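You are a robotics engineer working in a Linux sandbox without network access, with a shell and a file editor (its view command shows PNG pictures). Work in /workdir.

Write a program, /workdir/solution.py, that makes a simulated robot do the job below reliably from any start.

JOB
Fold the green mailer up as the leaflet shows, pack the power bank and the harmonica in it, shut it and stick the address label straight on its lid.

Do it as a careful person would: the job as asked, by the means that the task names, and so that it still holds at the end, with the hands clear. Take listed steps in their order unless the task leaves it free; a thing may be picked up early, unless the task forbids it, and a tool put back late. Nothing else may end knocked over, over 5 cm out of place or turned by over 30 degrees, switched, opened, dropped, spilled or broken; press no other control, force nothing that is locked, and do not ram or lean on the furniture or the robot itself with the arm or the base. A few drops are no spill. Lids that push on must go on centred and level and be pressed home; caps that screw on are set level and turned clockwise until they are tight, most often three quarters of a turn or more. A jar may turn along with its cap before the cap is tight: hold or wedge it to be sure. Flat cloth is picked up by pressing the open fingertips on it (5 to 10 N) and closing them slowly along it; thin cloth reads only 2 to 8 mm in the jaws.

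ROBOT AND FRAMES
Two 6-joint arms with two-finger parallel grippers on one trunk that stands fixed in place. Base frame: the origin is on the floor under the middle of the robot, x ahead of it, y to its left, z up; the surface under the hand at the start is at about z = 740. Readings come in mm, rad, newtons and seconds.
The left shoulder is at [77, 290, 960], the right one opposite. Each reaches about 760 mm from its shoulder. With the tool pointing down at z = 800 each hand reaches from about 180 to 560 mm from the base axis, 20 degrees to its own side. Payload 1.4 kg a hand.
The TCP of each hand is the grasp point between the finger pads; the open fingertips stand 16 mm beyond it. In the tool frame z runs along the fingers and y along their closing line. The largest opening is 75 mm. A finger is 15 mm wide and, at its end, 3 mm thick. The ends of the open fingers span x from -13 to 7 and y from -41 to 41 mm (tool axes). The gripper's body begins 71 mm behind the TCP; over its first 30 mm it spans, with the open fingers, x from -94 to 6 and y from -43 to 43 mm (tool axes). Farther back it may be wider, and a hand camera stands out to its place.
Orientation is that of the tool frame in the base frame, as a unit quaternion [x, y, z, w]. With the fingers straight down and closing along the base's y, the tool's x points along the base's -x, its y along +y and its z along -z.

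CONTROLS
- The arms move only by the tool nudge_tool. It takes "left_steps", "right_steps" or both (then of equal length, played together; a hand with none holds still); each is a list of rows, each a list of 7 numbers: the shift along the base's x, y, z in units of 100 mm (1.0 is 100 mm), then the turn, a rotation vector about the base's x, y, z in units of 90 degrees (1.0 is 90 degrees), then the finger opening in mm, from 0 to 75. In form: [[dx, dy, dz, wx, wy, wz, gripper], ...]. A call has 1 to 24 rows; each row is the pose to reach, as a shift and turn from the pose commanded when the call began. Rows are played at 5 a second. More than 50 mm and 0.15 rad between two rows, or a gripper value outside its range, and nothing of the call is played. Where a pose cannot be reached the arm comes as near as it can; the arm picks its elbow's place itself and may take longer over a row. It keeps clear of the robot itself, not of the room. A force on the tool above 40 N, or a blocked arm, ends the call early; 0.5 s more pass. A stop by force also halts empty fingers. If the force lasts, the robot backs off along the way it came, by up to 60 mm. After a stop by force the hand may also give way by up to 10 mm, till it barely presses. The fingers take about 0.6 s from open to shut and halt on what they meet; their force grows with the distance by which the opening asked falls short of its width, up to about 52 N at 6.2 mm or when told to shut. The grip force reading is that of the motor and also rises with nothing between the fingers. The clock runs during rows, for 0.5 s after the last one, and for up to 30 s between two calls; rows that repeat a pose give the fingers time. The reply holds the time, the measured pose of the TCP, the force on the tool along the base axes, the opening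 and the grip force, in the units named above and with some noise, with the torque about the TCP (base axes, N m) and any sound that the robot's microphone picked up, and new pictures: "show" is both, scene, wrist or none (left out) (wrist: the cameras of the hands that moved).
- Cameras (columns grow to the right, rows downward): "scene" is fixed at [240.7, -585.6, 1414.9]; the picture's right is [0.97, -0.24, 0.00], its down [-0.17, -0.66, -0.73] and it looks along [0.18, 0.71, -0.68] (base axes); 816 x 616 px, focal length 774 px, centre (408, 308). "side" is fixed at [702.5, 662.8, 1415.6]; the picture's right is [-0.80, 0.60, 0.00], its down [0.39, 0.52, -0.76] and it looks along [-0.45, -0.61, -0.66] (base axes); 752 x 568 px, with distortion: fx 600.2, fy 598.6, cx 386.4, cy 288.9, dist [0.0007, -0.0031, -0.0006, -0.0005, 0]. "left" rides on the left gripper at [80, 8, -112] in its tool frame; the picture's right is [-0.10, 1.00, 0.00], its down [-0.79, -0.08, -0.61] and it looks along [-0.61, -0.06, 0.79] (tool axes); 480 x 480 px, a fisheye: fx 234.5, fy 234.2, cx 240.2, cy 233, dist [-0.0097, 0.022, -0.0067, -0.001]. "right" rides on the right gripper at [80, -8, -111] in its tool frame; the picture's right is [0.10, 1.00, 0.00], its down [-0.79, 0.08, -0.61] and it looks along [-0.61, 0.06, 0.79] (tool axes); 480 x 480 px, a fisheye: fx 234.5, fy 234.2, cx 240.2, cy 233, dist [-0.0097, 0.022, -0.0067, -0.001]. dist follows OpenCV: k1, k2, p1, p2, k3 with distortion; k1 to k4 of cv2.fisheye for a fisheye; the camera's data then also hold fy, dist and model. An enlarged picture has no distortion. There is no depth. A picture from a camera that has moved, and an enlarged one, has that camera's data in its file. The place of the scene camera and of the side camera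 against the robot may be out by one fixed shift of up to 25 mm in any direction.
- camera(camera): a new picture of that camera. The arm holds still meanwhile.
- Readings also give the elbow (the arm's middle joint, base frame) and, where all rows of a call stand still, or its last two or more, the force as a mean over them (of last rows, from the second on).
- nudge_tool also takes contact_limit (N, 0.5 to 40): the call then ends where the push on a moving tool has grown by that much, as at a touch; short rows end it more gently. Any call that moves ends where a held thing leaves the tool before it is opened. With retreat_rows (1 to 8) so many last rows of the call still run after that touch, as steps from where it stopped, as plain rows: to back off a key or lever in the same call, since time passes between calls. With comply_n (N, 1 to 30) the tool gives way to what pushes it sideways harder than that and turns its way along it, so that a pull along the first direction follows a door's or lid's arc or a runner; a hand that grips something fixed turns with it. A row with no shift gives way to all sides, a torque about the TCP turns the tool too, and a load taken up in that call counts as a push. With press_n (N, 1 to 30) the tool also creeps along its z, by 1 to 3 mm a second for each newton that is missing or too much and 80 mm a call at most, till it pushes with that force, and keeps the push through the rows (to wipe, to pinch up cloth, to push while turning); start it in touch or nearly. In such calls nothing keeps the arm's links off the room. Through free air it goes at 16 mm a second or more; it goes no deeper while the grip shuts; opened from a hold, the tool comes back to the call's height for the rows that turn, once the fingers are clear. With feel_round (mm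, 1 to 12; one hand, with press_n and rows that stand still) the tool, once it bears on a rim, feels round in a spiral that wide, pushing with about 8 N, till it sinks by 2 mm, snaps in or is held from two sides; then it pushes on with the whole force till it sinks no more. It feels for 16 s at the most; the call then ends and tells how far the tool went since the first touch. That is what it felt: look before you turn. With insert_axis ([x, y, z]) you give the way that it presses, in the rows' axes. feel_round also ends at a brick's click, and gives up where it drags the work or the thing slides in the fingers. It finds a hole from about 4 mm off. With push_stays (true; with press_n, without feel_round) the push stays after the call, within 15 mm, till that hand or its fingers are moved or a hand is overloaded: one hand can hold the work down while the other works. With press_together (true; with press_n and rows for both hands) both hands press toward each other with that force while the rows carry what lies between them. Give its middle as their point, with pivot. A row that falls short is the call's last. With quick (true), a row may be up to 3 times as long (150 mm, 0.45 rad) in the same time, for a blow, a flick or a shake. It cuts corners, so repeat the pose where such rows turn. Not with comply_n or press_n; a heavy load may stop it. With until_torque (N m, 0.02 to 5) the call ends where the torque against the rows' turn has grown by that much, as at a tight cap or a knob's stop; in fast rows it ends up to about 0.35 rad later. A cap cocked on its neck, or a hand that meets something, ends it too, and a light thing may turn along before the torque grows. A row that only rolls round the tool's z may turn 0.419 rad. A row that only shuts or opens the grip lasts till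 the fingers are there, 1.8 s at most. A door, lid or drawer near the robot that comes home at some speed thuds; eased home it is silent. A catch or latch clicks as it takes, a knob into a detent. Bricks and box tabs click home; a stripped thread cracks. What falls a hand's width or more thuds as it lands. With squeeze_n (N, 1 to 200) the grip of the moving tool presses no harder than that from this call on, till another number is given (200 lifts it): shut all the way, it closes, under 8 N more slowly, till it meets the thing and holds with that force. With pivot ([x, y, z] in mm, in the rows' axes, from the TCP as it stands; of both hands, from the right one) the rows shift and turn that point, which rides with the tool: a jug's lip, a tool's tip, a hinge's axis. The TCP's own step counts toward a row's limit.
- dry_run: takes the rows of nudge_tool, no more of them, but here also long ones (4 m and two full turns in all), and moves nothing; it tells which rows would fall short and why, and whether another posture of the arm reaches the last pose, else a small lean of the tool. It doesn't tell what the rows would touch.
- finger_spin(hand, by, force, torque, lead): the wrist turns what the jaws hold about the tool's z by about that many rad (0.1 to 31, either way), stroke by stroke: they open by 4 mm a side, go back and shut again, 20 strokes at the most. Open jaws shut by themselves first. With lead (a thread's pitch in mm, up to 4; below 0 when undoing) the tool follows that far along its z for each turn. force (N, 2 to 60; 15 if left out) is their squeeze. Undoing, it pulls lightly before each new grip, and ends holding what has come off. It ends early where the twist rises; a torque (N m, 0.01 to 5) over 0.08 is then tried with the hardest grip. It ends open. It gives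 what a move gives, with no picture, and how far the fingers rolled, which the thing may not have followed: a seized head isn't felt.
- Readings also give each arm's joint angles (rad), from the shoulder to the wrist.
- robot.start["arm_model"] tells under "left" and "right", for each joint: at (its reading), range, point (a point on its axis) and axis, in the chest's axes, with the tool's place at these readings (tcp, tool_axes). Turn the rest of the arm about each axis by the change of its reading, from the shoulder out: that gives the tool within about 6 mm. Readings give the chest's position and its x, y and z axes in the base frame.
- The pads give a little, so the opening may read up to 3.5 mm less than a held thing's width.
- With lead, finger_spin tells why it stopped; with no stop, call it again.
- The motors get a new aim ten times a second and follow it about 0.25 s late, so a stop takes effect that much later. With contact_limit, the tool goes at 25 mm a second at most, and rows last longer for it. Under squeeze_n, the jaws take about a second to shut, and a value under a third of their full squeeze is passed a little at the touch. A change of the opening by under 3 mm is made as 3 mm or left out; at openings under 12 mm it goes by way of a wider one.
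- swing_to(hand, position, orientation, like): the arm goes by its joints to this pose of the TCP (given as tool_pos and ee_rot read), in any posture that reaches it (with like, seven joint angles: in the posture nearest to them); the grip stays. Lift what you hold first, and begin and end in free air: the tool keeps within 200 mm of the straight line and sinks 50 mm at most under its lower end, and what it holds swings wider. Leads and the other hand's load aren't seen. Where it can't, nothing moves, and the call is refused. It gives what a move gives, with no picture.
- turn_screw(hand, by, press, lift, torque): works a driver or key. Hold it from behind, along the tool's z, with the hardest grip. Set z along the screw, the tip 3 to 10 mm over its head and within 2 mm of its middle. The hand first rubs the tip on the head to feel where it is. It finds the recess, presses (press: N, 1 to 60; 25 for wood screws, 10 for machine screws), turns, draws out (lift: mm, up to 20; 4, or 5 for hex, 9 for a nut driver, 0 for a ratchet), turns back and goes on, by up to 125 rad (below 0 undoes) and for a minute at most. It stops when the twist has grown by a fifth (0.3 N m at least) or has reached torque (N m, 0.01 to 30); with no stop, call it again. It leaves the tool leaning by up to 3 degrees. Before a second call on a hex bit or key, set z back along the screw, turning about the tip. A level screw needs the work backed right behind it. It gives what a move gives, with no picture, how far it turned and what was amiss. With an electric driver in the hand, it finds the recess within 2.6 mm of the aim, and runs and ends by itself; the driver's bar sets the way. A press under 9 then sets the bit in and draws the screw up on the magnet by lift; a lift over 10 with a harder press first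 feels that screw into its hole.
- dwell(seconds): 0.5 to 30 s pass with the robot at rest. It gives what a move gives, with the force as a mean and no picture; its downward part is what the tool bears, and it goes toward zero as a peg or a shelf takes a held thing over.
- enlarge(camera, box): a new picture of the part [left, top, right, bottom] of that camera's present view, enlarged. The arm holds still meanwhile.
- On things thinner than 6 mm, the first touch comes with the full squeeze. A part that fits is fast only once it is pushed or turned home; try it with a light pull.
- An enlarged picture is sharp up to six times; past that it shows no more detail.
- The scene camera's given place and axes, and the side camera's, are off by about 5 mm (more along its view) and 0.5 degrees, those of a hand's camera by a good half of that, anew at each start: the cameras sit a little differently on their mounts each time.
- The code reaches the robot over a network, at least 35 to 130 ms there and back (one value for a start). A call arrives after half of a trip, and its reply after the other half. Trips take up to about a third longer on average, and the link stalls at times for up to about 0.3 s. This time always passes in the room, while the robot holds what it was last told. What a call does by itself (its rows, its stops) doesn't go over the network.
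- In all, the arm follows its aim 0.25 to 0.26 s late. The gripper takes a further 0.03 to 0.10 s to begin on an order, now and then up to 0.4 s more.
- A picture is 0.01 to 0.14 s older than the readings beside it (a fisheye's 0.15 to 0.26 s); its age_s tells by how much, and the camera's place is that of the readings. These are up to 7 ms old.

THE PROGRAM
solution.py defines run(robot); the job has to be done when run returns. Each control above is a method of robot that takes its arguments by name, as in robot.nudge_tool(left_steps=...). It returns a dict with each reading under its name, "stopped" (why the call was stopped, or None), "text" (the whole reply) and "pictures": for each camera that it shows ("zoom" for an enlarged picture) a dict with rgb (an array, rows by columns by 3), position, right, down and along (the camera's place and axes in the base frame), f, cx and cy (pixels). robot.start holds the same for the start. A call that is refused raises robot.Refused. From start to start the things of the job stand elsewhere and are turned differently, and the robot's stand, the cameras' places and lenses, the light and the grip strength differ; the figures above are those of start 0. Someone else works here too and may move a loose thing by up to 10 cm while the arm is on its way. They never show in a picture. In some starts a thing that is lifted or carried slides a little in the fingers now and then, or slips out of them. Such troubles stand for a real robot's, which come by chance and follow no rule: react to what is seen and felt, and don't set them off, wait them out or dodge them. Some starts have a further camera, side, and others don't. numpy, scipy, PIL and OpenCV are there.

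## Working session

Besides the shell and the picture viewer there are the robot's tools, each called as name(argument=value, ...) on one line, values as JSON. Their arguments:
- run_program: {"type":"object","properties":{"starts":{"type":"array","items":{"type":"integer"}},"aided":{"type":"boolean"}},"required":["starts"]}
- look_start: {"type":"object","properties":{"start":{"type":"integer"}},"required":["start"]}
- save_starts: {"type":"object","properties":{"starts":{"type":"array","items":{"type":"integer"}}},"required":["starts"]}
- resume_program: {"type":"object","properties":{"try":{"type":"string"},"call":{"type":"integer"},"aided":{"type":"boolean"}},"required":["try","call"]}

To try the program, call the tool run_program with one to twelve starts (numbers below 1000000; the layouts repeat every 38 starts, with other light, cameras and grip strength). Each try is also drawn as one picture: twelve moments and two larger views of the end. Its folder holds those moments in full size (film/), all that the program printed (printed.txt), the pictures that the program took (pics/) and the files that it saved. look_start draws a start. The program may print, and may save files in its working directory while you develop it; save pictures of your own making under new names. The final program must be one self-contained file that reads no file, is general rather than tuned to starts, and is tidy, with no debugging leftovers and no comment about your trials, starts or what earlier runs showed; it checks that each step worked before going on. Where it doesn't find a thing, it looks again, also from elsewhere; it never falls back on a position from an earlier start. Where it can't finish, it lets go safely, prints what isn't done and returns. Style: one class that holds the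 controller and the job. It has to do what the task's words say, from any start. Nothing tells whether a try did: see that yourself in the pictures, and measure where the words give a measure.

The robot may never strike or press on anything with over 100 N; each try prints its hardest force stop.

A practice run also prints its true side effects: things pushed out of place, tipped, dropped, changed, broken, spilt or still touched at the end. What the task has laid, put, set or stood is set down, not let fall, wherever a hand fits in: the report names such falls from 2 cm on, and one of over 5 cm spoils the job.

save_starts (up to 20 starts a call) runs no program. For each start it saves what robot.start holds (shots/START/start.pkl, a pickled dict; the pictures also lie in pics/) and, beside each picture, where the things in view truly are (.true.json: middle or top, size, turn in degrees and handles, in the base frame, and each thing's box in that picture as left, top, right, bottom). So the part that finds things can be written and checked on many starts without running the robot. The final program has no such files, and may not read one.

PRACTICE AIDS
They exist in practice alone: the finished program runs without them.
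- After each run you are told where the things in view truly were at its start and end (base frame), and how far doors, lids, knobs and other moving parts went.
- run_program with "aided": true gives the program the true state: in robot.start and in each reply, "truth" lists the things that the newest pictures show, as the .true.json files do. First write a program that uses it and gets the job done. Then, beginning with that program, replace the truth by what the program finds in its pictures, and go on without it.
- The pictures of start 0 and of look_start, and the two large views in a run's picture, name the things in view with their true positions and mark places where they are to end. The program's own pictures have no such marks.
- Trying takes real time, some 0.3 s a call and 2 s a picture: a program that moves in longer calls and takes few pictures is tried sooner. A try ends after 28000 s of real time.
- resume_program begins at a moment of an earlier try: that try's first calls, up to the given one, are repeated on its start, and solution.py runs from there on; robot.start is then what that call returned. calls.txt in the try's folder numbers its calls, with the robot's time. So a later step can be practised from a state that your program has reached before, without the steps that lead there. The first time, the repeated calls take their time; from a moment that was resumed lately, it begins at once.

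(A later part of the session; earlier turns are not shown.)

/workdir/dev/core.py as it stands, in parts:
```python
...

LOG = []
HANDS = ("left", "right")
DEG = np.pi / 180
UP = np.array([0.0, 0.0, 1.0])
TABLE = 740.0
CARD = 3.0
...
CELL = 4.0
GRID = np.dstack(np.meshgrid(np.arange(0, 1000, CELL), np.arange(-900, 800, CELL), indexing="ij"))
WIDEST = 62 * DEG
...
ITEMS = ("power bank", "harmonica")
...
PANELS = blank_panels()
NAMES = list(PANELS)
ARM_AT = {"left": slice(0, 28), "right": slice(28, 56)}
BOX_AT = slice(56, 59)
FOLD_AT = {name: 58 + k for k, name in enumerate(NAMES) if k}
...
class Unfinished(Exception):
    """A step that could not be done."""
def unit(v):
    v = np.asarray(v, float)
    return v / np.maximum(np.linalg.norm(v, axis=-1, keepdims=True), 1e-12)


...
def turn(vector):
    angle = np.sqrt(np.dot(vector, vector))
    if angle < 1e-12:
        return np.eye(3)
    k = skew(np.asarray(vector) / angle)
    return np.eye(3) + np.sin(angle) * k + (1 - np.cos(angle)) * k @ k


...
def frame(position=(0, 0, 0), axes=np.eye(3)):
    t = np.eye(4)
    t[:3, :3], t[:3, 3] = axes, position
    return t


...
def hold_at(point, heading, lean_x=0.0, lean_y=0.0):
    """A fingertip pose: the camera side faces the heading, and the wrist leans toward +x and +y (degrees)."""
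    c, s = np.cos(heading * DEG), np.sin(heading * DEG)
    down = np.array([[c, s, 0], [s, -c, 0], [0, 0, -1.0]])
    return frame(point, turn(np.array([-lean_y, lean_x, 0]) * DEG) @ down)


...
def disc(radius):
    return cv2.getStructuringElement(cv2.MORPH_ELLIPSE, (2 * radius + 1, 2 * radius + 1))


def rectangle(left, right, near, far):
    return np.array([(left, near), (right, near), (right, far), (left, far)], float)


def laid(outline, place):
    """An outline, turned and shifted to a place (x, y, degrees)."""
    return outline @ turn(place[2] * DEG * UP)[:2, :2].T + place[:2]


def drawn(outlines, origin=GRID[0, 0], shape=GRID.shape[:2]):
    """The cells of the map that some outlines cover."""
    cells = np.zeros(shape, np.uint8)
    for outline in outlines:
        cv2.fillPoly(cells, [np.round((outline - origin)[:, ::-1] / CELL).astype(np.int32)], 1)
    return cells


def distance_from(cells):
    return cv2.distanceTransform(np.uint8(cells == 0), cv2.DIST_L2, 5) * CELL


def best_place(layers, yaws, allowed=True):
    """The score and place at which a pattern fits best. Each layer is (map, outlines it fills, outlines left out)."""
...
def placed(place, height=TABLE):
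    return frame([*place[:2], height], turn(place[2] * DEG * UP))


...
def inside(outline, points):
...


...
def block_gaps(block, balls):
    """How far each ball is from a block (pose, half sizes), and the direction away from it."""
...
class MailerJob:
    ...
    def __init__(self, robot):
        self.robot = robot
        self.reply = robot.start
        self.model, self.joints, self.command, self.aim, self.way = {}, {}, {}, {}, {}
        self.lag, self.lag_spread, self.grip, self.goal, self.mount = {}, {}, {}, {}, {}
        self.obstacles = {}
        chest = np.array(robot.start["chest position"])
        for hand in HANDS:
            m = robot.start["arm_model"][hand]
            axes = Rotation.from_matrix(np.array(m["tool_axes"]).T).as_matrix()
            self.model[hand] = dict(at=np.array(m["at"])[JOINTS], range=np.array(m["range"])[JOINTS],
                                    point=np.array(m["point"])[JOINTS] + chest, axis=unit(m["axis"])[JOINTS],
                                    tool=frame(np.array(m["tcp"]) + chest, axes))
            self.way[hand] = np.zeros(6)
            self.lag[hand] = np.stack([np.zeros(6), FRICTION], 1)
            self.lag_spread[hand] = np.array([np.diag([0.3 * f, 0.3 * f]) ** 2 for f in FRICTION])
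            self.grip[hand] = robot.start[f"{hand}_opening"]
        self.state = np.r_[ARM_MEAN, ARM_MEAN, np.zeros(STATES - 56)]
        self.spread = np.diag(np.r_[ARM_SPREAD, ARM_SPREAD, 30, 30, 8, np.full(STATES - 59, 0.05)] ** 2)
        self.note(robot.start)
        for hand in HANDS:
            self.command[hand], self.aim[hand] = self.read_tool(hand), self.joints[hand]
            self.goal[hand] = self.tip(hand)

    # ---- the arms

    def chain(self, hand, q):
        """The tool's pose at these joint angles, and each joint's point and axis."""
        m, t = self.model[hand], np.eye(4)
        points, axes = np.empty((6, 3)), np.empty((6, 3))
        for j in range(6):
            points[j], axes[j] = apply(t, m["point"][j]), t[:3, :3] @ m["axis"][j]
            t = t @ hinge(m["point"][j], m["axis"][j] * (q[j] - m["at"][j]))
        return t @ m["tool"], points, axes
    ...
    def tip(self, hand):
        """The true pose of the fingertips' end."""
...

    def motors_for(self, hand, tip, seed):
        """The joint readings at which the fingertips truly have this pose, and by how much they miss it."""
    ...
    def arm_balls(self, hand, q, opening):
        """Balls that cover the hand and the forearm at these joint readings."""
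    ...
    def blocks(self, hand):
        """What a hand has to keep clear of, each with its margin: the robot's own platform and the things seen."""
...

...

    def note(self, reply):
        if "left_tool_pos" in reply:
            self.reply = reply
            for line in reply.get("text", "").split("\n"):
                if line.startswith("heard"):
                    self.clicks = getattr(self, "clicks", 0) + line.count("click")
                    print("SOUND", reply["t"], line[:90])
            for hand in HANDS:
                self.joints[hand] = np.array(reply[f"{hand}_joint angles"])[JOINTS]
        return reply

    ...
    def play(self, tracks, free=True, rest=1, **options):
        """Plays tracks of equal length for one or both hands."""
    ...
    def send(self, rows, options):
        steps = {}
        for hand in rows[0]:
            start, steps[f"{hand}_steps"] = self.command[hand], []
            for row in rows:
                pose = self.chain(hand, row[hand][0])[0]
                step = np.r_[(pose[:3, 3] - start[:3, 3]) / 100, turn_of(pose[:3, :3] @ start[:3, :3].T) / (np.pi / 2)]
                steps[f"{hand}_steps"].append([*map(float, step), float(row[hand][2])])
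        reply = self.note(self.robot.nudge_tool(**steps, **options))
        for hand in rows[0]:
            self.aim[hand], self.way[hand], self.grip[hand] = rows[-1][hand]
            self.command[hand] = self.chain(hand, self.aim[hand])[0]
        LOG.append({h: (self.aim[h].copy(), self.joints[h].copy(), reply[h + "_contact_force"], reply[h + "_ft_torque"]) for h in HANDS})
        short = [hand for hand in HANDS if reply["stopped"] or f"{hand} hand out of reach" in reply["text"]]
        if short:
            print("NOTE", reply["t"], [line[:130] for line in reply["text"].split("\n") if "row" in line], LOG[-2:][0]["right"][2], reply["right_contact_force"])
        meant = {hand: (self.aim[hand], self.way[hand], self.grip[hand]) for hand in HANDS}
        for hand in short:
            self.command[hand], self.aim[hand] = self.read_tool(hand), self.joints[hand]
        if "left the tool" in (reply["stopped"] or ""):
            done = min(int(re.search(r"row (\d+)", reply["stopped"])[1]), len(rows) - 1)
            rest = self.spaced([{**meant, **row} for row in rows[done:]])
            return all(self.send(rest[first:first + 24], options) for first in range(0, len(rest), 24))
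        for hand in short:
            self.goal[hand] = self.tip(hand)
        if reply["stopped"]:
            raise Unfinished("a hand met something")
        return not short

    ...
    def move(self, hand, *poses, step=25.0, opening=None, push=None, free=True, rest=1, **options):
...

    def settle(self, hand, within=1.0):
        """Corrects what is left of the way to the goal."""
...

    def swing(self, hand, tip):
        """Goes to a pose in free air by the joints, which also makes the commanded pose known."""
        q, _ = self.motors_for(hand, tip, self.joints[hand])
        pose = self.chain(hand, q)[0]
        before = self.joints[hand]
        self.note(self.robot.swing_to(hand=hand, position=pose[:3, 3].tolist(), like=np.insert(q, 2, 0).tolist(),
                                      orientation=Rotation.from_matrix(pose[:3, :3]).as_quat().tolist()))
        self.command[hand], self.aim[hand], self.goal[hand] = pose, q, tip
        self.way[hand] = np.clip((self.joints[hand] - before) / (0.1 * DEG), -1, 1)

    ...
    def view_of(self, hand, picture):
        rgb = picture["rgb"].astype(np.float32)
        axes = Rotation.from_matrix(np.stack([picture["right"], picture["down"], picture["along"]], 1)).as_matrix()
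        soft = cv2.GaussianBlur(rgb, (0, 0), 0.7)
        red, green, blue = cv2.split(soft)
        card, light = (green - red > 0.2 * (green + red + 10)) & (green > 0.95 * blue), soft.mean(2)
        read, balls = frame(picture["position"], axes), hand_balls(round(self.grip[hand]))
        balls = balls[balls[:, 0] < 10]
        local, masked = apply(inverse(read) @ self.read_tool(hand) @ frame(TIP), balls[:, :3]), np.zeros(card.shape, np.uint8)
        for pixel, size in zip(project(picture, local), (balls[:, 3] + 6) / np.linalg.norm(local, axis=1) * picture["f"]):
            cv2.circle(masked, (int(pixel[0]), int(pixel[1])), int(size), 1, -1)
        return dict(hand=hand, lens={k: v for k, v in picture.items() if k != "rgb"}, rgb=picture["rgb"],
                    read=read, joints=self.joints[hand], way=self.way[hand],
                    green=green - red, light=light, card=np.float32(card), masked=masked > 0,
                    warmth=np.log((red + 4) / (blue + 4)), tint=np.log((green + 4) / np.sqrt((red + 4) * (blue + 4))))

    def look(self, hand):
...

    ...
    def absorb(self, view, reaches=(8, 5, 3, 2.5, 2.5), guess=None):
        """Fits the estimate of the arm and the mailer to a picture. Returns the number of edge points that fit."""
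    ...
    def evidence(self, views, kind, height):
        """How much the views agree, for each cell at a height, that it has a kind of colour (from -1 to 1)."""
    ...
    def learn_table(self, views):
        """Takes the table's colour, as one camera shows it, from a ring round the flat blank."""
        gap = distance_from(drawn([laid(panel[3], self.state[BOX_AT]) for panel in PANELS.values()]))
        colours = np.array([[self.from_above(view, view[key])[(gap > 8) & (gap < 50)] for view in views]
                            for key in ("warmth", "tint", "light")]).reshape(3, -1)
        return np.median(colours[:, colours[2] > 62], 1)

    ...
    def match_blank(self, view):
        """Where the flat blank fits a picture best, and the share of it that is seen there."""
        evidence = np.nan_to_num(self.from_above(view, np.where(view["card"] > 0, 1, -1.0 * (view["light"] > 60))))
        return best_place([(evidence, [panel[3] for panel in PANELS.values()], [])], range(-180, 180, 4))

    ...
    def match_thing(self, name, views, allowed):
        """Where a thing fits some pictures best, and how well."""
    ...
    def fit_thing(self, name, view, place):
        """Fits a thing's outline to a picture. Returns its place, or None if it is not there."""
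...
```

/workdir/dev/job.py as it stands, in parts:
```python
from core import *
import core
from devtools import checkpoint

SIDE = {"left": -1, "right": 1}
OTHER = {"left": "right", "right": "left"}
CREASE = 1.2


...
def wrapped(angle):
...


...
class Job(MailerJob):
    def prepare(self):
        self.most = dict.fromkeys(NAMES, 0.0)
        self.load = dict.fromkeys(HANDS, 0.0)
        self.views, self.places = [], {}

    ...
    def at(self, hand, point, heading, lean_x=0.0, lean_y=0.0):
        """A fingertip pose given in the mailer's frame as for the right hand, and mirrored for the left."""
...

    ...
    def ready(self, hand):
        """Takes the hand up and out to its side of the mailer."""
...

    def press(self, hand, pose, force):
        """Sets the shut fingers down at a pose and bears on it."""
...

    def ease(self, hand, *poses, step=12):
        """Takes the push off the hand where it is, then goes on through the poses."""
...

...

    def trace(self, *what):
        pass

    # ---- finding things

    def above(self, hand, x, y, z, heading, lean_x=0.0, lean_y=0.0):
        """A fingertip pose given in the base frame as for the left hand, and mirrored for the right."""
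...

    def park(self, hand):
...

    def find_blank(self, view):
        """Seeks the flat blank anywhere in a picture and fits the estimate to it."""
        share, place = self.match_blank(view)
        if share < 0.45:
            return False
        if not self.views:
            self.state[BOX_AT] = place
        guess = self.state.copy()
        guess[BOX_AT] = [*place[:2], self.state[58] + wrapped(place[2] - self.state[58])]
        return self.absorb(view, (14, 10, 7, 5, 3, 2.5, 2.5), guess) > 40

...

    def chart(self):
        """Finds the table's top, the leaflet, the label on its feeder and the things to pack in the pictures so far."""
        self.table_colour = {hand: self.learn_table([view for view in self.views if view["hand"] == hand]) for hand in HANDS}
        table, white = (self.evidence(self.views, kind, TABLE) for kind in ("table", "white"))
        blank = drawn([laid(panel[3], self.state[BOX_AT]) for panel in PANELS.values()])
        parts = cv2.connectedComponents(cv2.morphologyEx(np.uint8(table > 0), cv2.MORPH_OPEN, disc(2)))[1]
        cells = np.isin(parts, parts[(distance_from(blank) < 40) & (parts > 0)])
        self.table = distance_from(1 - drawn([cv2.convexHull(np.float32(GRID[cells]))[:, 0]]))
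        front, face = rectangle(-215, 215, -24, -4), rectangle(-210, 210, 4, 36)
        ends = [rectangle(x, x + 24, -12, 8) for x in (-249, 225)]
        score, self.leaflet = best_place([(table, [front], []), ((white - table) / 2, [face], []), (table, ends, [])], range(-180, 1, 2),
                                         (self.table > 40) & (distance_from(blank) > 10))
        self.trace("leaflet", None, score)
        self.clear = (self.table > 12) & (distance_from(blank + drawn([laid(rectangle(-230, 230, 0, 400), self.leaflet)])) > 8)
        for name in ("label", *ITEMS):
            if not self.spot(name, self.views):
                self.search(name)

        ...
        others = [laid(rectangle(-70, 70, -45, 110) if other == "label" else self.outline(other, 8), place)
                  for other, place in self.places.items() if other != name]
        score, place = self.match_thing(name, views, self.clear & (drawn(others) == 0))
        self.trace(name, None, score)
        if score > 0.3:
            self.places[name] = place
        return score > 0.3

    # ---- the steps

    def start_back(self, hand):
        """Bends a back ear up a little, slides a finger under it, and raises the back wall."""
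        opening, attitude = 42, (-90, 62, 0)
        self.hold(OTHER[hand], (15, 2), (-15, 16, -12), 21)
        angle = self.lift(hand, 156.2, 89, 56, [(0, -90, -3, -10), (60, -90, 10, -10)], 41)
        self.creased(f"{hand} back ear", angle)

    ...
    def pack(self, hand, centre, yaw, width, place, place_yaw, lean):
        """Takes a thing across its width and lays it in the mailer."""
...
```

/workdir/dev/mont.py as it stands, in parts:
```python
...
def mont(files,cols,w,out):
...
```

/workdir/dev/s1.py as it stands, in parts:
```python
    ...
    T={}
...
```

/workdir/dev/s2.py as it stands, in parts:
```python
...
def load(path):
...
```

```bash
cd /workdir/dev; cp job.py job_v7.py; python3 - <<'E'
s=open('core.py').read()
s=s.replace("np.arange(0, 1000, CELL), np.arange(-900, 800, CELL)","np.arange(-60, 1000, CELL), np.arange(-880, 800, CELL)")
s=s.replace('''def laid(outline, place):
    """An outline, turned and shifted to a place (x, y, degrees)."""
    return outline @ turn(place[2] * DEG * UP)[:2, :2].T + place[:2]
''','''def laid(outline, place):
    """An outline, turned and shifted to a place (x, y, degrees), or to each of many."""
    place = np.asarray(place, float)
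    points = (outline[..., 0] + 1j * outline[..., 1]) * np.exp(1j * DEG * place[..., 2:]) + place[..., :1] + 1j * place[..., 1:2]
    return np.stack([points.real, points.imag], -1).reshape(place.shape[:-1] + outline.shape)


def on_map(cells, points):
    return map_coordinates(cells, np.moveaxis((points - GRID[0, 0]) / CELL, -1, 0), order=1, mode="nearest")


def shortfall(value, least, scale):
    """A cost that grows with how far a value falls short of the least that will do."""
    return (np.maximum(least - value, 0) / scale) ** 2
''')
s=s.replace('''        reply = self.note(self.robot.nudge_tool(**steps, **options))
''','''        reply = self.call("nudge_tool", **steps, **options)
''')
s=s.replace('''        self.note(self.robot.swing_to(hand=hand, position=pose[:3, 3].tolist(), like=np.insert(q, 2, 0).tolist(),
                                      orientation=Rotation.from_matrix(pose[:3, :3]).as_quat().tolist()))
''','''        self.call("swing_to", hand=hand, position=pose[:3, 3].tolist(), like=np.insert(q, 2, 0).tolist(),
                  orientation=Rotation.from_matrix(pose[:3, :3]).as_quat().tolist())
''')
s=s.replace('''    def note(self, reply):''','''    def call(self, control, **arguments):
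        try:
            return self.note(getattr(self.robot, control)(**arguments))
        except self.robot.Refused as refusal:
            raise Unfinished(f"the robot refused a move ({refusal})") from None

    def note(self, reply):''')
s=s.replace('''                    self.clicks = getattr(self, "clicks", 0) + line.count("click")
                    print("SOUND", reply["t"], line[:90])
''','''                    self.clicks += line.count("click")
                    self.trace("SOUND", None, line[7:60])
''').replace('''        self.obstacles = {}
''','''        self.obstacles, self.clicks = {}, 0
''')
a=s.index('        LOG.append(');b=s.index('        short = [hand')
s=s[:a]+s[b:]
a=s.index('        if short:\n');b=s.index('        meant = {')
s=s[:a]+'''        if short:
            self.trace("NOTE", None, [line[:130] for line in reply["text"].split("\\n") if "row" in line])
'''+s[b:]
s=s.replace("LOG = []\n","")
s=s.replace('''    # ---- the arms
''','''    def trace(self, *what):
        pass

    # ---- the arms
''')
s=s.replace('''NAMES = list(PANELS)
''','''NAMES = list(PANELS)
BLANK = [panel[3] for panel in PANELS.values()]
''').replace("[laid(panel[3], self.state[BOX_AT]) for panel in PANELS.values()]","[laid(outline, self.state[BOX_AT]) for outline in BLANK]").replace("[panel[3] for panel in PANELS.values()], [])]","BLANK, [])]")
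s=s.replace('''        return dict(hand=hand, lens=''','''        return dict(hand=hand, grip=self.grip[hand], lens=''')
open('core.py','w').write(s)

s=open('job.py').read()
s=s.replace("import core\nfrom devtools import checkpoint\n","")
s=s.replace('''CREASE = 1.2
''','''WIDTH = {"power bank": 46, "harmonica": 28}
# Where each thing is laid in the mailer (x, y, heading), and how far the hand leans for it.
PACKING = {"power bank": (-45, 3, -90, 27), "harmonica": (36, 0, -135, 32)}
# The point about which the flat blank turns in the least room.
PIVOT = np.array([0.0, 46.0])
# The room that each stage needs when the right hand does it: left, right, near, far and lowest height, in the mailer's frame.
ROOM = {
    "back": [(-226, 226, -60, 60, 0), (-156, 156, -118, 210, 0), (-90, 90, 210, 286, 0), (156, 275, 95, 225, 0),
             (150, 290, 225, 270, 20), (230, 320, -10, 270, 42), (320, 355, 110, 180, 72)],
    "walls": [(-226, 226, -60, 60, 0), (-160, 160, -118, 170, 0), (-226, 226, 60, 130, 14), (-285, 285, -110, 185, 32),
              (150, 265, 185, 250, 80), (-142, 142, 170, 240, 100)],
    "side": [(-226, 226, -60, 60, 0), (226, 272, -40, 10, 0), (272, 355, -40, 68, 22), (275, 345, -140, -105, 70),
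             (-142, 142, 60, 200, 120)],
    "lid": [(-105, 105, -60, 60, 0), (-280, 280, -75, 70, 62), (-142, 142, 60, 200, 120)],
}
''')
s=s.replace('''    def trace(self, *what):
        pass

''','')
s=s.replace("self.views, self.places = [], {}","self.views, self.places, self.holder = [], {}, None")
a=s.index('    def find_blank(');b=s.index('    def chart(')
s=s[:a]+'''    def upright(self, hand, point):
        """The pose in which a hand most easily points down at a place."""
        out = np.subtract(point[:2], self.model[hand]["point"][0, :2])
        lean = -unit(out) * np.interp(np.linalg.norm(out), [340, 620], [0, 30]) + [np.interp(point[0], [235, 330], [24, 0]), 0]
        return hold_at(point, 180 + 0.5 * np.arctan2(out[1], out[0]) / DEG, *lean)

    def loosen(self, shift, angle, folds=()):
        """Lets the estimate allow for the mailer's having moved, and for its folds' having changed."""
        self.spread[BOX_AT, BOX_AT] += np.diag([shift, shift, angle]) ** 2
        for name, change in dict(folds).items():
            self.spread[FOLD_AT[name], FOLD_AT[name]] += change ** 2

    def find_blank(self, view):
        """Seeks the flat blank anywhere in a picture and fits the estimate to it."""
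        share, place = self.match_blank(view)
        if share < 0.45:
            return False
        place[2] = self.state[58] + wrapped(place[2] - self.state[58])
        if not self.views or np.linalg.norm((place - self.state[BOX_AT]) * [1, 1, 4]) > (45 if len(self.views) > 4 else 110):
            self.state[BOX_AT] = place
            self.loosen(30, 8)
        guess = self.state.copy()
        guess[BOX_AT] = place
        found = self.absorb(view, (14, 10, 7, 5, 3, 2.5, 2.5), guess) > 40
        if found:
            self.views.append(view)
        return found

    def survey(self):
        """Looks over the table with both hands."""
        for hand in HANDS:
            self.swing(hand, self.above(hand, 290, 340, 950, 180))
        views = []
        for hand in HANDS:
            for pose in ((340, 90, 930, 175, 0, 0), (380, 50, 890, 95, -25, 12), (390, 330, 900, 255, -25, -8), (300, 450, 910, 190, -5, -14)):
                self.move(hand, self.above(hand, *pose), opening=75, step=35, rest=2)
                views.append(self.look(hand))
                self.find_blank(views[-1])
            self.park(hand)
        if len({view["hand"] for view in self.views}) < 2:
            raise Unfinished("the flat mailer is not in sight")
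        self.chart(views)

    def calibrate(self):
        """Looks at the flat blank from close by and in many postures, to learn the arms' errors."""
        for hand in HANDS:
            for point, *attitude in (((-40, 10, 130), -80, 0, 0), ((40, 70, 60), -20, 10, -20), ((-20, 10, 55), -110, 25, -10),
                                     ((70, -30, 60), 0, 0, 5), ((20, 120, 60), -60, 10, -30), ((120, 70, 90), -90, 50, 0)):
                self.move(hand, self.at(hand, point, *attitude), opening=0, step=35, rest=2)
                view = self.look(hand)
                if self.absorb(view, (10, 6, 3, 2.5)) < 25:
                    self.find_blank(view)
            self.ready(hand)

'''+s[b:]
a=s.index('    def chart(');b=s.index('    # ---- the steps')
s=s[:a]+'''    def chart(self, views):
        """Finds the table's top, the leaflet, the label on its feeder and the things to pack."""
        self.table_colour = {hand: self.learn_table([view for view in self.views if view["hand"] == hand]) for hand in HANDS}
        table, white = (self.evidence(views, kind, TABLE) for kind in ("table", "white"))
        blank = distance_from(drawn([laid(outline, self.state[BOX_AT]) for outline in BLANK]))
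        parts = cv2.connectedComponents(cv2.morphologyEx(np.uint8(table > 0), cv2.MORPH_OPEN, disc(2)))[1]
        top = drawn([cv2.convexHull(np.float32(GRID[np.isin(parts, parts[(blank < 40) & (parts > 0)])]))[:, 0]])
        self.table = distance_from(1 - top) - distance_from(top)
        layers = [(table, [rectangle(-215, 215, -24, -4)], []), ((white - table) / 2, [rectangle(-210, 210, 4, 36)], []),
                  (table, [rectangle(x, x + 24, -12, 8) for x in (-249, 225)], [])]
        score, leaflet = best_place(layers, range(-180, 1, 2), (self.table > 40) & (blank > 10))
        self.trace("leaflet", None, score, leaflet)
        self.behind = np.zeros_like(top)
        if score > 0.3:
            self.behind = drawn([laid(rectangle(-222, 222, 0, 400), leaflet)])
            leaning = placed(leaflet) @ frame(axes=turn(np.array([62 * DEG, 0, 0]))) @ frame([0, 140, -40])
            self.obstacles["leaflet"] = (leaning, np.array([224, 180, 44.0]))
        for name in ("label", *ITEMS):
            if not self.spot(name, views):
                self.search(name)
        self.obstacles["feeder"] = (placed(self.places["label"]) @ frame([0, 29, 30]), np.array([68, 78, 53.0]))

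    def footprint(self, name, margin=0.0):
        outline = rectangle(-60 - margin, 60 + margin, -20 - margin, 100 + margin) if name == "label" else self.outline(name, margin + 3)
        return laid(outline, self.places[name])

    def spot(self, name, views):
        """Seeks a thing in some pictures, and tells whether it is found."""
        taken = self.behind | drawn([self.footprint(other, 10) for other in self.places if other != name])
        score, place = self.match_thing(name, views, (self.table > 10) & (taken == 0))
        self.trace(name, None, score, place)
        if score > 0.4:
            self.places[name] = place
        return score > 0.4

    def search(self, name):
        """Looks for a thing from one place after another."""
        for hand in HANDS[::-1] if name == "label" else HANDS:
            aside = -SIDE[hand] * self.state[57] + 270
            for x, y, heading in ((340, 0, 180), (470, 30, 185), (280, 170, 215), (200, 280, 240), (400, 190, 200)):
                pose = self.upright(hand, self.above(hand, x, max(aside, 240) + y, 930, 0)[:3, 3])
                if self.ease_of(hand, pose, 75) > 0:
                    self.move(hand, pose, opening=75, rest=2)
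                    if self.spot(name, [self.look(hand)]):
                        return
            self.park(hand)
        raise Unfinished(f"the {name} is not in sight")

    def sight(self, hand, name):
        """Measures a thing's place from where the hand is, and tells how far off it was (None: it isn't there)."""
        view, before = self.look(hand), self.places[name]
        place = self.fit_thing(name, view, before)
        if place is None and self.spot(name, [view]):
            place = self.fit_thing(name, view, self.places[name])
        if place is None:
            return None
        self.places[name] = place
        return np.linalg.norm([*(place - before)[:2], wrapped(2 * (place[2] - before[2])) / 2])

    # ---- making room

    def ease_of(self, hand, pose, opening):
        """How much room the arm has in a pose, to its joints' ends (degrees) and to the things around."""
        q, miss = self.motors_for(hand, pose, self.joints[hand])
        limits, balls = self.model[hand]["range"], self.arm_balls(hand, q, opening)
        gap = min(block_gaps(block, balls)[0].min() for block in self.blocks(hand))
        return min((q - limits[:, 0]).min() / DEG - 1, (limits[:, 1] - q).min() / DEG - 1, gap) - max(miss - 1, 0)

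    def site(self, stage, hand, x, before):
        """The best place for the mailer in a stage that a hand does, its cost, and the table that the stage takes up."""
        zones = [(rectangle(*zone[:4]) * [SIDE[hand], 1], zone[4]) for zone in ROOM[stage]]
        points = np.array([(*(a + s * (b - a)), z) for outline, z in zones for a, b in zip(outline, np.roll(outline, 1, 0))
                           for s in np.arange(0, 1, 40 / max(np.linalg.norm(b - a), 40))])
        places = np.stack(np.meshgrid(x + np.arange(-40, 81, 10), np.arange(-220, 181, 10), np.arange(-102, -77, 3)), -1).reshape(-1, 3)
        flat = laid(points[:, :2], places)
        balls = np.c_[flat.reshape(-1, 2), np.tile(points[:, 2] + TABLE, len(places)), np.zeros(flat[..., 0].size)]
        cost = shortfall(places[:, 0], x, 16) + ((places[:, 0] - x) / 50) ** 2 + (places[:, 1] / 110) ** 2 + (places[:, 1] / 165) ** 8
        cost += ((places[:, 2] + 90) / 7) ** 2 + (((places - before)[:, :2] / 160) ** 2).sum(1)
        for block in self.obstacles.values():
            cost += shortfall(block_gaps(block, balls)[0].reshape(len(places), -1).min(1), 10, 6)
        cost += shortfall(on_map(self.table, laid(rectangle(-215, 215, -60, 60), places)).min(1), 10, 8)
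        best = cost.argmin()
        return places[best].astype(float), cost[best], drawn([laid(outline, places[best]) for outline, z in zones if z < 30])

    def plan(self):
        """Chooses where each stage is done, and the hand that starts the back wall."""
        self.sites = {}
        self.sites["walls"], cost, self.needed = self.site("walls", "right", 400, [400, 0, 0])
        choices = {hand: self.site("back", hand, 345, self.sites["walls"]) for hand in HANDS}
        self.first = min(HANDS, key=lambda hand: choices[hand][1] + 2 * (hand == "right"))
        self.sites["back"], self.needed = choices[self.first][0], self.needed | choices[self.first][2]
        costs, before = [cost, choices[self.first][1]], self.sites["walls"]
        for hand in HANDS:
            self.sites[hand], cost, taken = self.site("side", hand, 395, before)
            before, self.needed = self.sites[hand], self.needed | taken
            costs.append(cost)
        self.sites["lid"], cost, _ = self.site("lid", "right", 390, before)
        self.trace("plan", None, self.first, *self.sites.values(), costs + [cost])

    def route(self, goal):
        """Places, in small steps, by which the flat blank gets to a goal without touching anything."""
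        def path(shift, spin, wait, shares):
            centres = ends[0] + np.outer(shares, ends[1] - ends[0]) + np.outer(np.minimum(4 * np.minimum(shares, 1 - shares), 1), shift)
            yaws = here[2] + spin * np.clip((shares - wait) / (1 - 2 * wait), 0, 1)
            return np.c_[laid(-PIVOT, np.c_[centres, yaws]), yaws]

        def cost(choice):
            places = path(*choice, np.linspace(0, 1, 25)[1:])
            points, centres = laid(rim, places), laid(PIVOT, places)
            return (shortfall(on_map(room, points).min(1), 22, 6) + 0.3 * (on_map(items, points).min(1) < 15)
                    + shortfall(on_map(self.table, points).min(1), 0, 50) + shortfall(points[..., 0].min(1), 110, 15)
                    + shortfall(centres[:, 0], 340, 40) + shortfall(-centres[:, 0], -480, 40) + (centres[:, 1] / 300) ** 2
                    ).mean() + np.linalg.norm(choice[0]) / 200 + abs(choice[1]) / 90 + choice[2] / 5

        here = self.state[BOX_AT]
        ends, spin = laid(PIVOT, [here, goal]), wrapped(goal[2] - here[2])
        rim = np.array([a + s * (b - a) for outline in BLANK for a, b in zip(outline, np.roll(outline, 1, 0)) for s in (0, 0.5)])
        blocked = self.behind | drawn([self.footprint("label")])
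        room, items = distance_from(blocked) - distance_from(1 - blocked), distance_from(drawn(map(self.footprint, ITEMS)))
        best = min((((x, y), angle, wait) for x in range(-120, 121, 30) for y in range(-180, 181, 30)
                    for angle in (spin, spin - 360 * np.sign(spin)) for wait in (0, 0.25)), key=cost)
        length = np.linalg.norm(ends[1] - ends[0]) + 4 * np.linalg.norm(best[0]) + 3 * abs(best[1]) / (1 - 2 * best[2])
        self.trace("route", None, best[0], best[1], best[2], cost(best))
        return path(*best, np.linspace(0, 1, int(length / 9) + 3))

    def touch_points(self, path, points):
        """Two of some points on the mailer by which the hands can lead it along a path, and how awkward they are."""
        world = laid(points, path[np.linspace(0, len(path) - 1, 6).astype(int)])
        room = distance_from(self.behind) + 35, distance_from(drawn([self.footprint("label")]))
        cost = (shortfall(world[..., 0], 260, 15) + shortfall(on_map(self.table, world), 20, 5)
                + shortfall(on_map(np.minimum(*room), world), 85, 12))
        left, right = ((cost + shortfall(-np.linalg.norm(world - self.model[hand]["point"][0, :2], axis=-1), -500, 25)).max(0) for hand in HANDS)
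        cost = left[:, None] + right + shortfall((world[:, :, None, 1] - world[:, None, :, 1]).min(0), 170, 12)
        cost += shortfall(np.linalg.norm(points[:, None] - points, axis=-1), 290, 130) + (((points[:, None] + points) / 300) ** 2).sum(-1) / 2
        return dict(zip(HANDS, points[list(np.unravel_index(cost.argmin(), cost.shape))])), cost.min()

    def slide(self, path, points, height=CARD, force=7.0):
        """Slides the mailer along a path under one fingertip of each hand."""
        places = {hand: np.c_[laid(points[hand], path), np.full(len(path), TABLE + height)] for hand in HANDS}
        poses = {hand: [self.upright(hand, place) for place in places[hand]] for hand in HANDS}
        for hand in HANDS:
            self.move(hand, frame(UP * 120) @ poses[hand][0], frame(UP * 30) @ poses[hand][0], opening=0, step=35)
        for hand in HANDS:
            self.press(hand, poses[hand][0], force)
        ways = {hand: unit(np.gradient(places[hand], axis=0)) for hand in HANDS}
        self.play({hand: [(pose, 0, force * (0.33 * way - UP)) for pose, way in zip(poses[hand], ways[hand])] for hand in HANDS}, False)
        self.trace("slid", "left")
        for hand in HANDS:
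            self.ease(hand, frame(UP * 15) @ self.tip(hand))
        self.state[BOX_AT] = path[-1]
        self.loosen(12, 5)

    def bring(self):
        """Makes room, and brings the flat blank to where the folding starts."""
        goal = self.sites["back"]
        points = np.stack(np.meshgrid(np.arange(-210, 211, 15), np.arange(-105, 271, 15)), -1).reshape(-1, 2)
        points = points[np.all([np.any([inside(outline, points + step) for outline in BLANK], 0)
                                for step in rectangle(-12, 12, -12, 12)], 0) & (abs(abs(points[:, 0]) - 97) > 12)]
        for _ in range(8):
            path = self.route(goal)
            needed = self.needed | drawn([outline for panel in BLANK for outline in laid(panel, path)])
            for name in ITEMS:
                self.put_aside(name, needed)
            miss = self.state[BOX_AT] - goal
            if np.linalg.norm(miss[:2]) < 11 and abs(wrapped(miss[2])) < 3.5:
                self.state[58] = goal[2] + wrapped(miss[2])
                return
            path = path[abs(path[:, 2] - path[0, 2]) < 68]
            while (found := self.touch_points(path, points))[1] > 2.5 and len(path) > 6:
                path = path[:int(0.8 * len(path))]
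            self.trace("stroke", None, path[-1], *found[0].values(), found[1])
            self.slide(path, found[0])
            for hand in HANDS:
                self.move(hand, frame(UP * 60) @ self.goal[hand], self.upright(hand, [*self.goal[hand][:2, 3], TABLE + 170]), rest=2)
            if not any([self.find_blank(self.look(hand)) for hand in HANDS]):
                raise Unfinished("the flat mailer is lost from sight")
            self.trace("blank", None, self.state[BOX_AT])
            for hand in HANDS:
                self.park(hand)
        raise Unfinished("the flat mailer does not slide into place")

    # ---- carrying the things to pack

    def grasp(self, place, lean, height=TABLE):
        """The pose that takes a thing across its width, with the wrist leaning along it."""
        return hold_at((*place[:2], height + 5), place[2]) @ frame(axes=turn(np.array([0, -lean, 0]) * DEG))

    def best_grasp(self, name, leans, place=None):
        """The easiest way to take a thing: the ease, the hand, the half turn and the lean."""
        place = self.places[name] if place is None else place
        hand = "left" if place[1] > self.state[57] else "right"
        return max((min(self.ease_of(hand, frame(UP * z) @ self.grasp(place + [0, 0, flip], lean), 72) for z in (0, 60)) - abs(lean) / 10,
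                    hand, flip, lean) for flip in (0, 180) for lean in leans)

    def holds(self, hand, name):
        return abs(self.reply[f"{hand}_opening"] - WIDTH[name] + 1) < 4.5

    def fetch(self, name, leans):
        """Takes a thing off the table. Returns the hand that holds it and that hand's lean."""
        for _ in range(6):
            _, hand, flip, lean = self.best_grasp(name, leans)
            heading, opening = self.places[name][2] + flip, min(WIDTH[name] + 32, 75)
            for height, tolerance in ((110, 25), (45, 6), (0, None)):
                pose = self.grasp([*self.places[name][:2], heading + wrapped(2 * (self.places[name][2] - heading)) / 2], lean)
                self.move(hand, frame(UP * height) @ pose, opening=opening, step=25 if height > 50 else 12, rest=2)
                if height == 45:
                    self.settle(hand, 2)
                off = self.sight(hand, name) if height else 0
                if off is None or height and off > tolerance:
                    break
            else:
                self.play({hand: [(pose, opening, None) for opening in (WIDTH[name] + 8, WIDTH[name], 0, 0, 0)]}, False)
                self.move(hand, frame(UP * 15) @ pose, step=8, free=False)
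                self.trace("gripped", hand, self.reply[f"{hand}_opening"])
                if self.holds(hand, name):
                    return hand, lean
                self.move(hand, frame(UP * 3) @ pose, step=8, free=False)
                self.move(hand, self.goal[hand], opening=opening, rest=2, free=False)
            self.move(hand, frame(UP * 110) @ pose)
            if off is None:
                self.search(name)
        raise Unfinished(f"the {name} cannot be taken")

    def lay(self, hand, name, pose):
        """Sets down the thing in the hand, and tells whether it was still there."""
        self.move(hand, frame(UP * 10) @ pose, step=12, free=False, rest=0)
        self.move(hand, pose, step=3, push=-3 * UP)
        held = self.holds(hand, name)
        self.trace("laid", hand, self.reply[f"{hand}_opening"])
        self.move(hand, pose, opening=WIDTH[name] + 12, rest=2, free=False)
        return held

    def put_aside(self, name, needed):
        """Moves a thing to a free place if it lies on the cells that are needed, or too awkwardly to be packed."""
        lean, gap = PACKING[name][3], distance_from(needed)
        for _ in range(3):
            place = self.places[name]
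            if gap[drawn([self.footprint(name)]) > 0].min() > 10 and self.best_grasp(name, [lean])[0] > -lean / 10:
                return
            others = distance_from(drawn([self.footprint(other, 60 * (other == "label")) for other in self.places if other != name]))
            side = 1 if place[1] > self.state[57] else -1
            cost = (shortfall(gap, 78, 5) + shortfall(self.table, 60, 8) + shortfall(others, 75, 8) + shortfall(distance_from(self.behind), 95, 10)
                    + shortfall(GRID[..., 0], 330, 50) + shortfall(-np.linalg.norm(GRID - [80, 290 * side], axis=2), -460, 30)
                    + np.linalg.norm(GRID - place[:2], axis=2) / 200)[::4, ::4]
            spots = [np.r_[GRID[::4, ::4].reshape(-1, 2)[k], yaw] for k in cost.argsort(None)[:40:3] for yaw in (45, 90, 135)]
            hand, lean_now = self.fetch(name, (0, -25, 25))
            spot, flip = next(((spot, flip) for spot in spots for flip in (0, 180)
                               if all(self.ease_of(hand, self.grasp(spot + [0, 0, flip], angle), 72) > 3 for angle in (lean, lean_now))),
                              (spots[1], 0))
            pose = self.grasp(spot + [0, 0, flip], lean_now)
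            self.trace("aside", None, name, spot)
            self.move(hand, frame(UP * 30) @ self.goal[hand], frame(UP * 45) @ pose, step=20, free=False)
            held = self.lay(hand, name, pose)
            self.places[name] = spot
            self.move(hand, frame(UP * 110) @ pose, step=15, rest=2)
            if self.sight(hand, name) is None or not held:
                self.search(name)
            self.park(hand)

'''+s[b:]
open('job.py','w').write(s)
s=open('s2.py').read()
open('s2.py','w').write(s)
E
cat > p3.py <<'E'
from s2 import *
import time,sys
ims=[]
for s in (0,4,13,24,31,32,33):
    J=load(f'/workdir/runs/062_start{s}/ck_survey.pkl');J.places={};J.obstacles={}
    J.trace=lambda t,h,*a:t in('plan','route','stroke') and print('  ',t,*[x if isinstance(x,str) else np.round(x,1) for x in a])
    V=J.views;J.views=[v for v in V if v['fitted']];J.chart(V);print(s,J.state[BOX_AT]);t0=time.time();J.plan();t1=time.time()
    im=np.full((*GRID.shape[:2],3),255,np.uint8);im[J.table>0]=(190,220,240);im[J.needed>0]=(200,200,255);im[J.behind>0]=90
    for n in J.places:im[drawn([J.footprint(n)])>0]=(200,80,0)
    def slide(path,pts):
        for h in HANDS:
            for p in laid(pts[h],path):cv2.circle(im,tuple(((p-GRID[0,0])/4).astype(int)[::-1].tolist()),1,(0,0,255) if h=='left' else(255,0,255),-1)
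            print('    ease',h,round(min(J.ease_of(h,J.upright(h,[*p,743]),0) for p in laid(pts[h],path[::4]))),end='')
        for p in path[::6]:im[cv2.morphologyEx(drawn([laid(o,p) for o in BLANK]),cv2.MORPH_GRADIENT,np.ones((2,2)))>0]=(0,140,0)
        J.state[BOX_AT]=path[-1];print()
    def fetch(n,l):
        e=J.best_grasp(n,l);print('   fetch',n,e,end='');return e[1],e[3]
    def lay(h,n,p):
        cv2.circle(im,tuple(((p[:2,3]-GRID[0,0])/4).astype(int)[::-1].tolist()),6,(255,0,0),1);print(' ->',p[:2,3],round(J.ease_of(h,p,72)));return True
    J.slide=slide;J.fetch=fetch;J.lay=lay;J.move=J.park=J.look=lambda *a,**k:0;J.find_blank=lambda v:1;J.sight=lambda *a:0
    try:J.bring()
    except Unfinished as e:print(e)
    print('  time',round(t1-t0),round(time.time()-t1));ims.append(im[::-1,::-1].copy())
mont(ims,3,520,'/workdir/view/a.png')
E
python3 p3.py 2>&1 | grep -v "route \[0 0\] -\?0.0"
```

```text
0 [312.5 -27.2 -80.5]
   plan left [400.0 120.0 -90.0] [325.0   0.0 -90.0] [405.0  60.0 -90.0] [ 385.0   80.0 -102.0] [390.0 110.0 -87.0] [1.9 2.6 0.5 4.1 1.3]
   route [0 0] -9.5 0 0.2
   fetch power bank (np.float64(53.32310520536426), 'left', 0, 25) -> [452.0 496.0] 68
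   stroke [325.0   0.0 -90.0] [-180    0] [180   0] 0.0
    ease left 36    ease right -12
   route [-30   0] 0.0 0 0.2
  time 1 1
4 [ 473.8 -137.5  128.1]
   plan left [400.0   0.0 -90.0] [345.0   0.0 -90.0] [395.0   0.0 -90.0] [395.0   0.0 -90.0] [390.0   0.0 -90.0] [0.0 0.1 0.0 0.0 0.0]
   route [60  0] 141.9 0.2 2.4
   fetch power bank (np.float64(46.046287475350034), 'left', 180, -25) -> [340.0 432.0] 26
   fetch harmonica (np.float64(63.78416650996013), 'left', 0, 25) -> [532.0 400.0] 71
   stroke [463.0 -40.8 195.0] [135 -90] [-45 135] 0.1
    ease left 31    ease right 50
   route [30  0] 75.0 0 1.3
   stroke [364.6  -2.4 262.9] [-45 -75] [120 165] 0.1
    ease left 31    ease right 50
   route [30  0] 7.1 0 0.4
   stroke [345.0   0.0 270.0] [-135  -60] [135  60] 0.0
    ease left 25    ease right 51
   route [30  0] 0.0 0 0.3
  time 1 2
13 [ 243.1  -58.4 -103.1]
   plan left [380.0 -20.0 -81.0] [ 315.0 -100.0  -81.0] [395.0 -10.0 -90.0] [395.0  50.0 -90.0] [390.0  20.0 -90.0] [3.4 8.6 0.0 0.3 0.1]
   route [0 0] 22.1 0.2 1.2
   fetch power bank (np.float64(43.08035961820517), 'left', 180, -25) -> [388.0 432.0] 15
   fetch harmonica (np.float64(-2.514809412129349), 'left', 180, -25) -> [324.0 512.0] 16
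   stroke [ 315.0 -100.0  -81.0] [-150  -15] [135  60] 0.0
    ease left 26    ease right 28
   route [-30  30] 0.0 0 0.7
  time 1 1
24 [273.7  87.2 -83.2]
   plan left [410.0  70.0 -90.0] [345.0   0.0 -87.0] [395.0  20.0 -90.0] [395.0  50.0 -93.0] [390.0  20.0 -90.0] [0.6 0.7 0.1 0.5 0.1]
   route [0 0] -3.8 0 0.3
   fetch harmonica (np.float64(19.541846425318518), 'left', 180, -25) -> [324.0 528.0] 10
   stroke [345.0   0.0 -87.0] [-210   15] [210 -15] 0.0
    ease left 21    ease right 36
   route [-30   0] 0.0 0 0.3
  time 1 1
31 [ 260.7 -140.3  -74.0]
   plan left [400.0   0.0 -90.0] [325.0 -50.0 -87.0] [395.0   0.0 -90.0] [395.0   0.0 -90.0] [390.0   0.0 -90.0] [0.0 2.6 0.0 0.0 0.0]
   route [0 0] -13.0 0 0.6
   fetch power bank (np.float64(24.804246251370156), 'left', 0, -25) -> [324.0 432.0] 26
   fetch harmonica (np.float64(40.288885707812106), 'left', 180, 0) -> [516.0 416.0] 29
   stroke [325.0 -50.0 -87.0] [-150   45] [150 -30] 0.0
    ease left 24    ease right 34
   route [-30   0] 0.0 0 0.3
  time 1 1
32 [563.0  -3.4  83.8]
   plan left [400.0  70.0 -87.0] [345.0  20.0 -90.0] [395.0  20.0 -90.0] [395.0  10.0 -90.0] [390.0   0.0 -90.0] [0.8 0.2 0.1 0.0 0.0]
   route [ 0 30] 186.2 0 2.5
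   fetch power bank (np.float64(31.646861604019257), 'left', 0, 0) -> [500.0 448.0] 27
   fetch harmonica (np.float64(44.440701927311636), 'left', 180, 0) -> [324.0 448.0] 57
   stroke [493.6  78.6 151.3] [150  45] [-120  165] 0.2
    ease left 52    ease right 35
   route [0 0] 118.7 0.2 1.5
   stroke [399.9  64.5 218.6] [   0 -105] [ 15 180] 0.0
    ease left 52    ease right 56
   route [0 0] 51.4 0 0.7
   stroke [345.0  20.0 270.0] [-135  -75] [135  75] 0.0
    ease left 37    ease right 55
  time 2 2
33 [ 349.5 -101.2   44.1]
   plan left [400.0  30.0 -90.0] [345.0 -90.0 -93.0] [395.0  10.0 -90.0] [395.0  30.0 -90.0] [390.0  10.0 -90.0] [0.1 1.9 0.0 0.1 0.0]
   route [0 0] -137.1 0.2 2.2
   fetch power bank (np.float64(22.830720632780412), 'left', 0, -25) -> [340.0 448.0] 23
   fetch harmonica (np.float64(26.668509681216864), 'left', 0, -25) -> [516.0 432.0] 11
   stroke [ 335.8 -122.5  -23.1] [ 60 165] [ -30 -105] 0.0
    ease left 26    ease right 38
   route [0 0] -69.9 0.2 1.6
   stroke [334.9 -88.9 -90.3] [-120   90] [120 -75] 0.0
    ease left 21    ease right 26
   route [-30 -30] -2.7 0 0.5
  time 1 2
```

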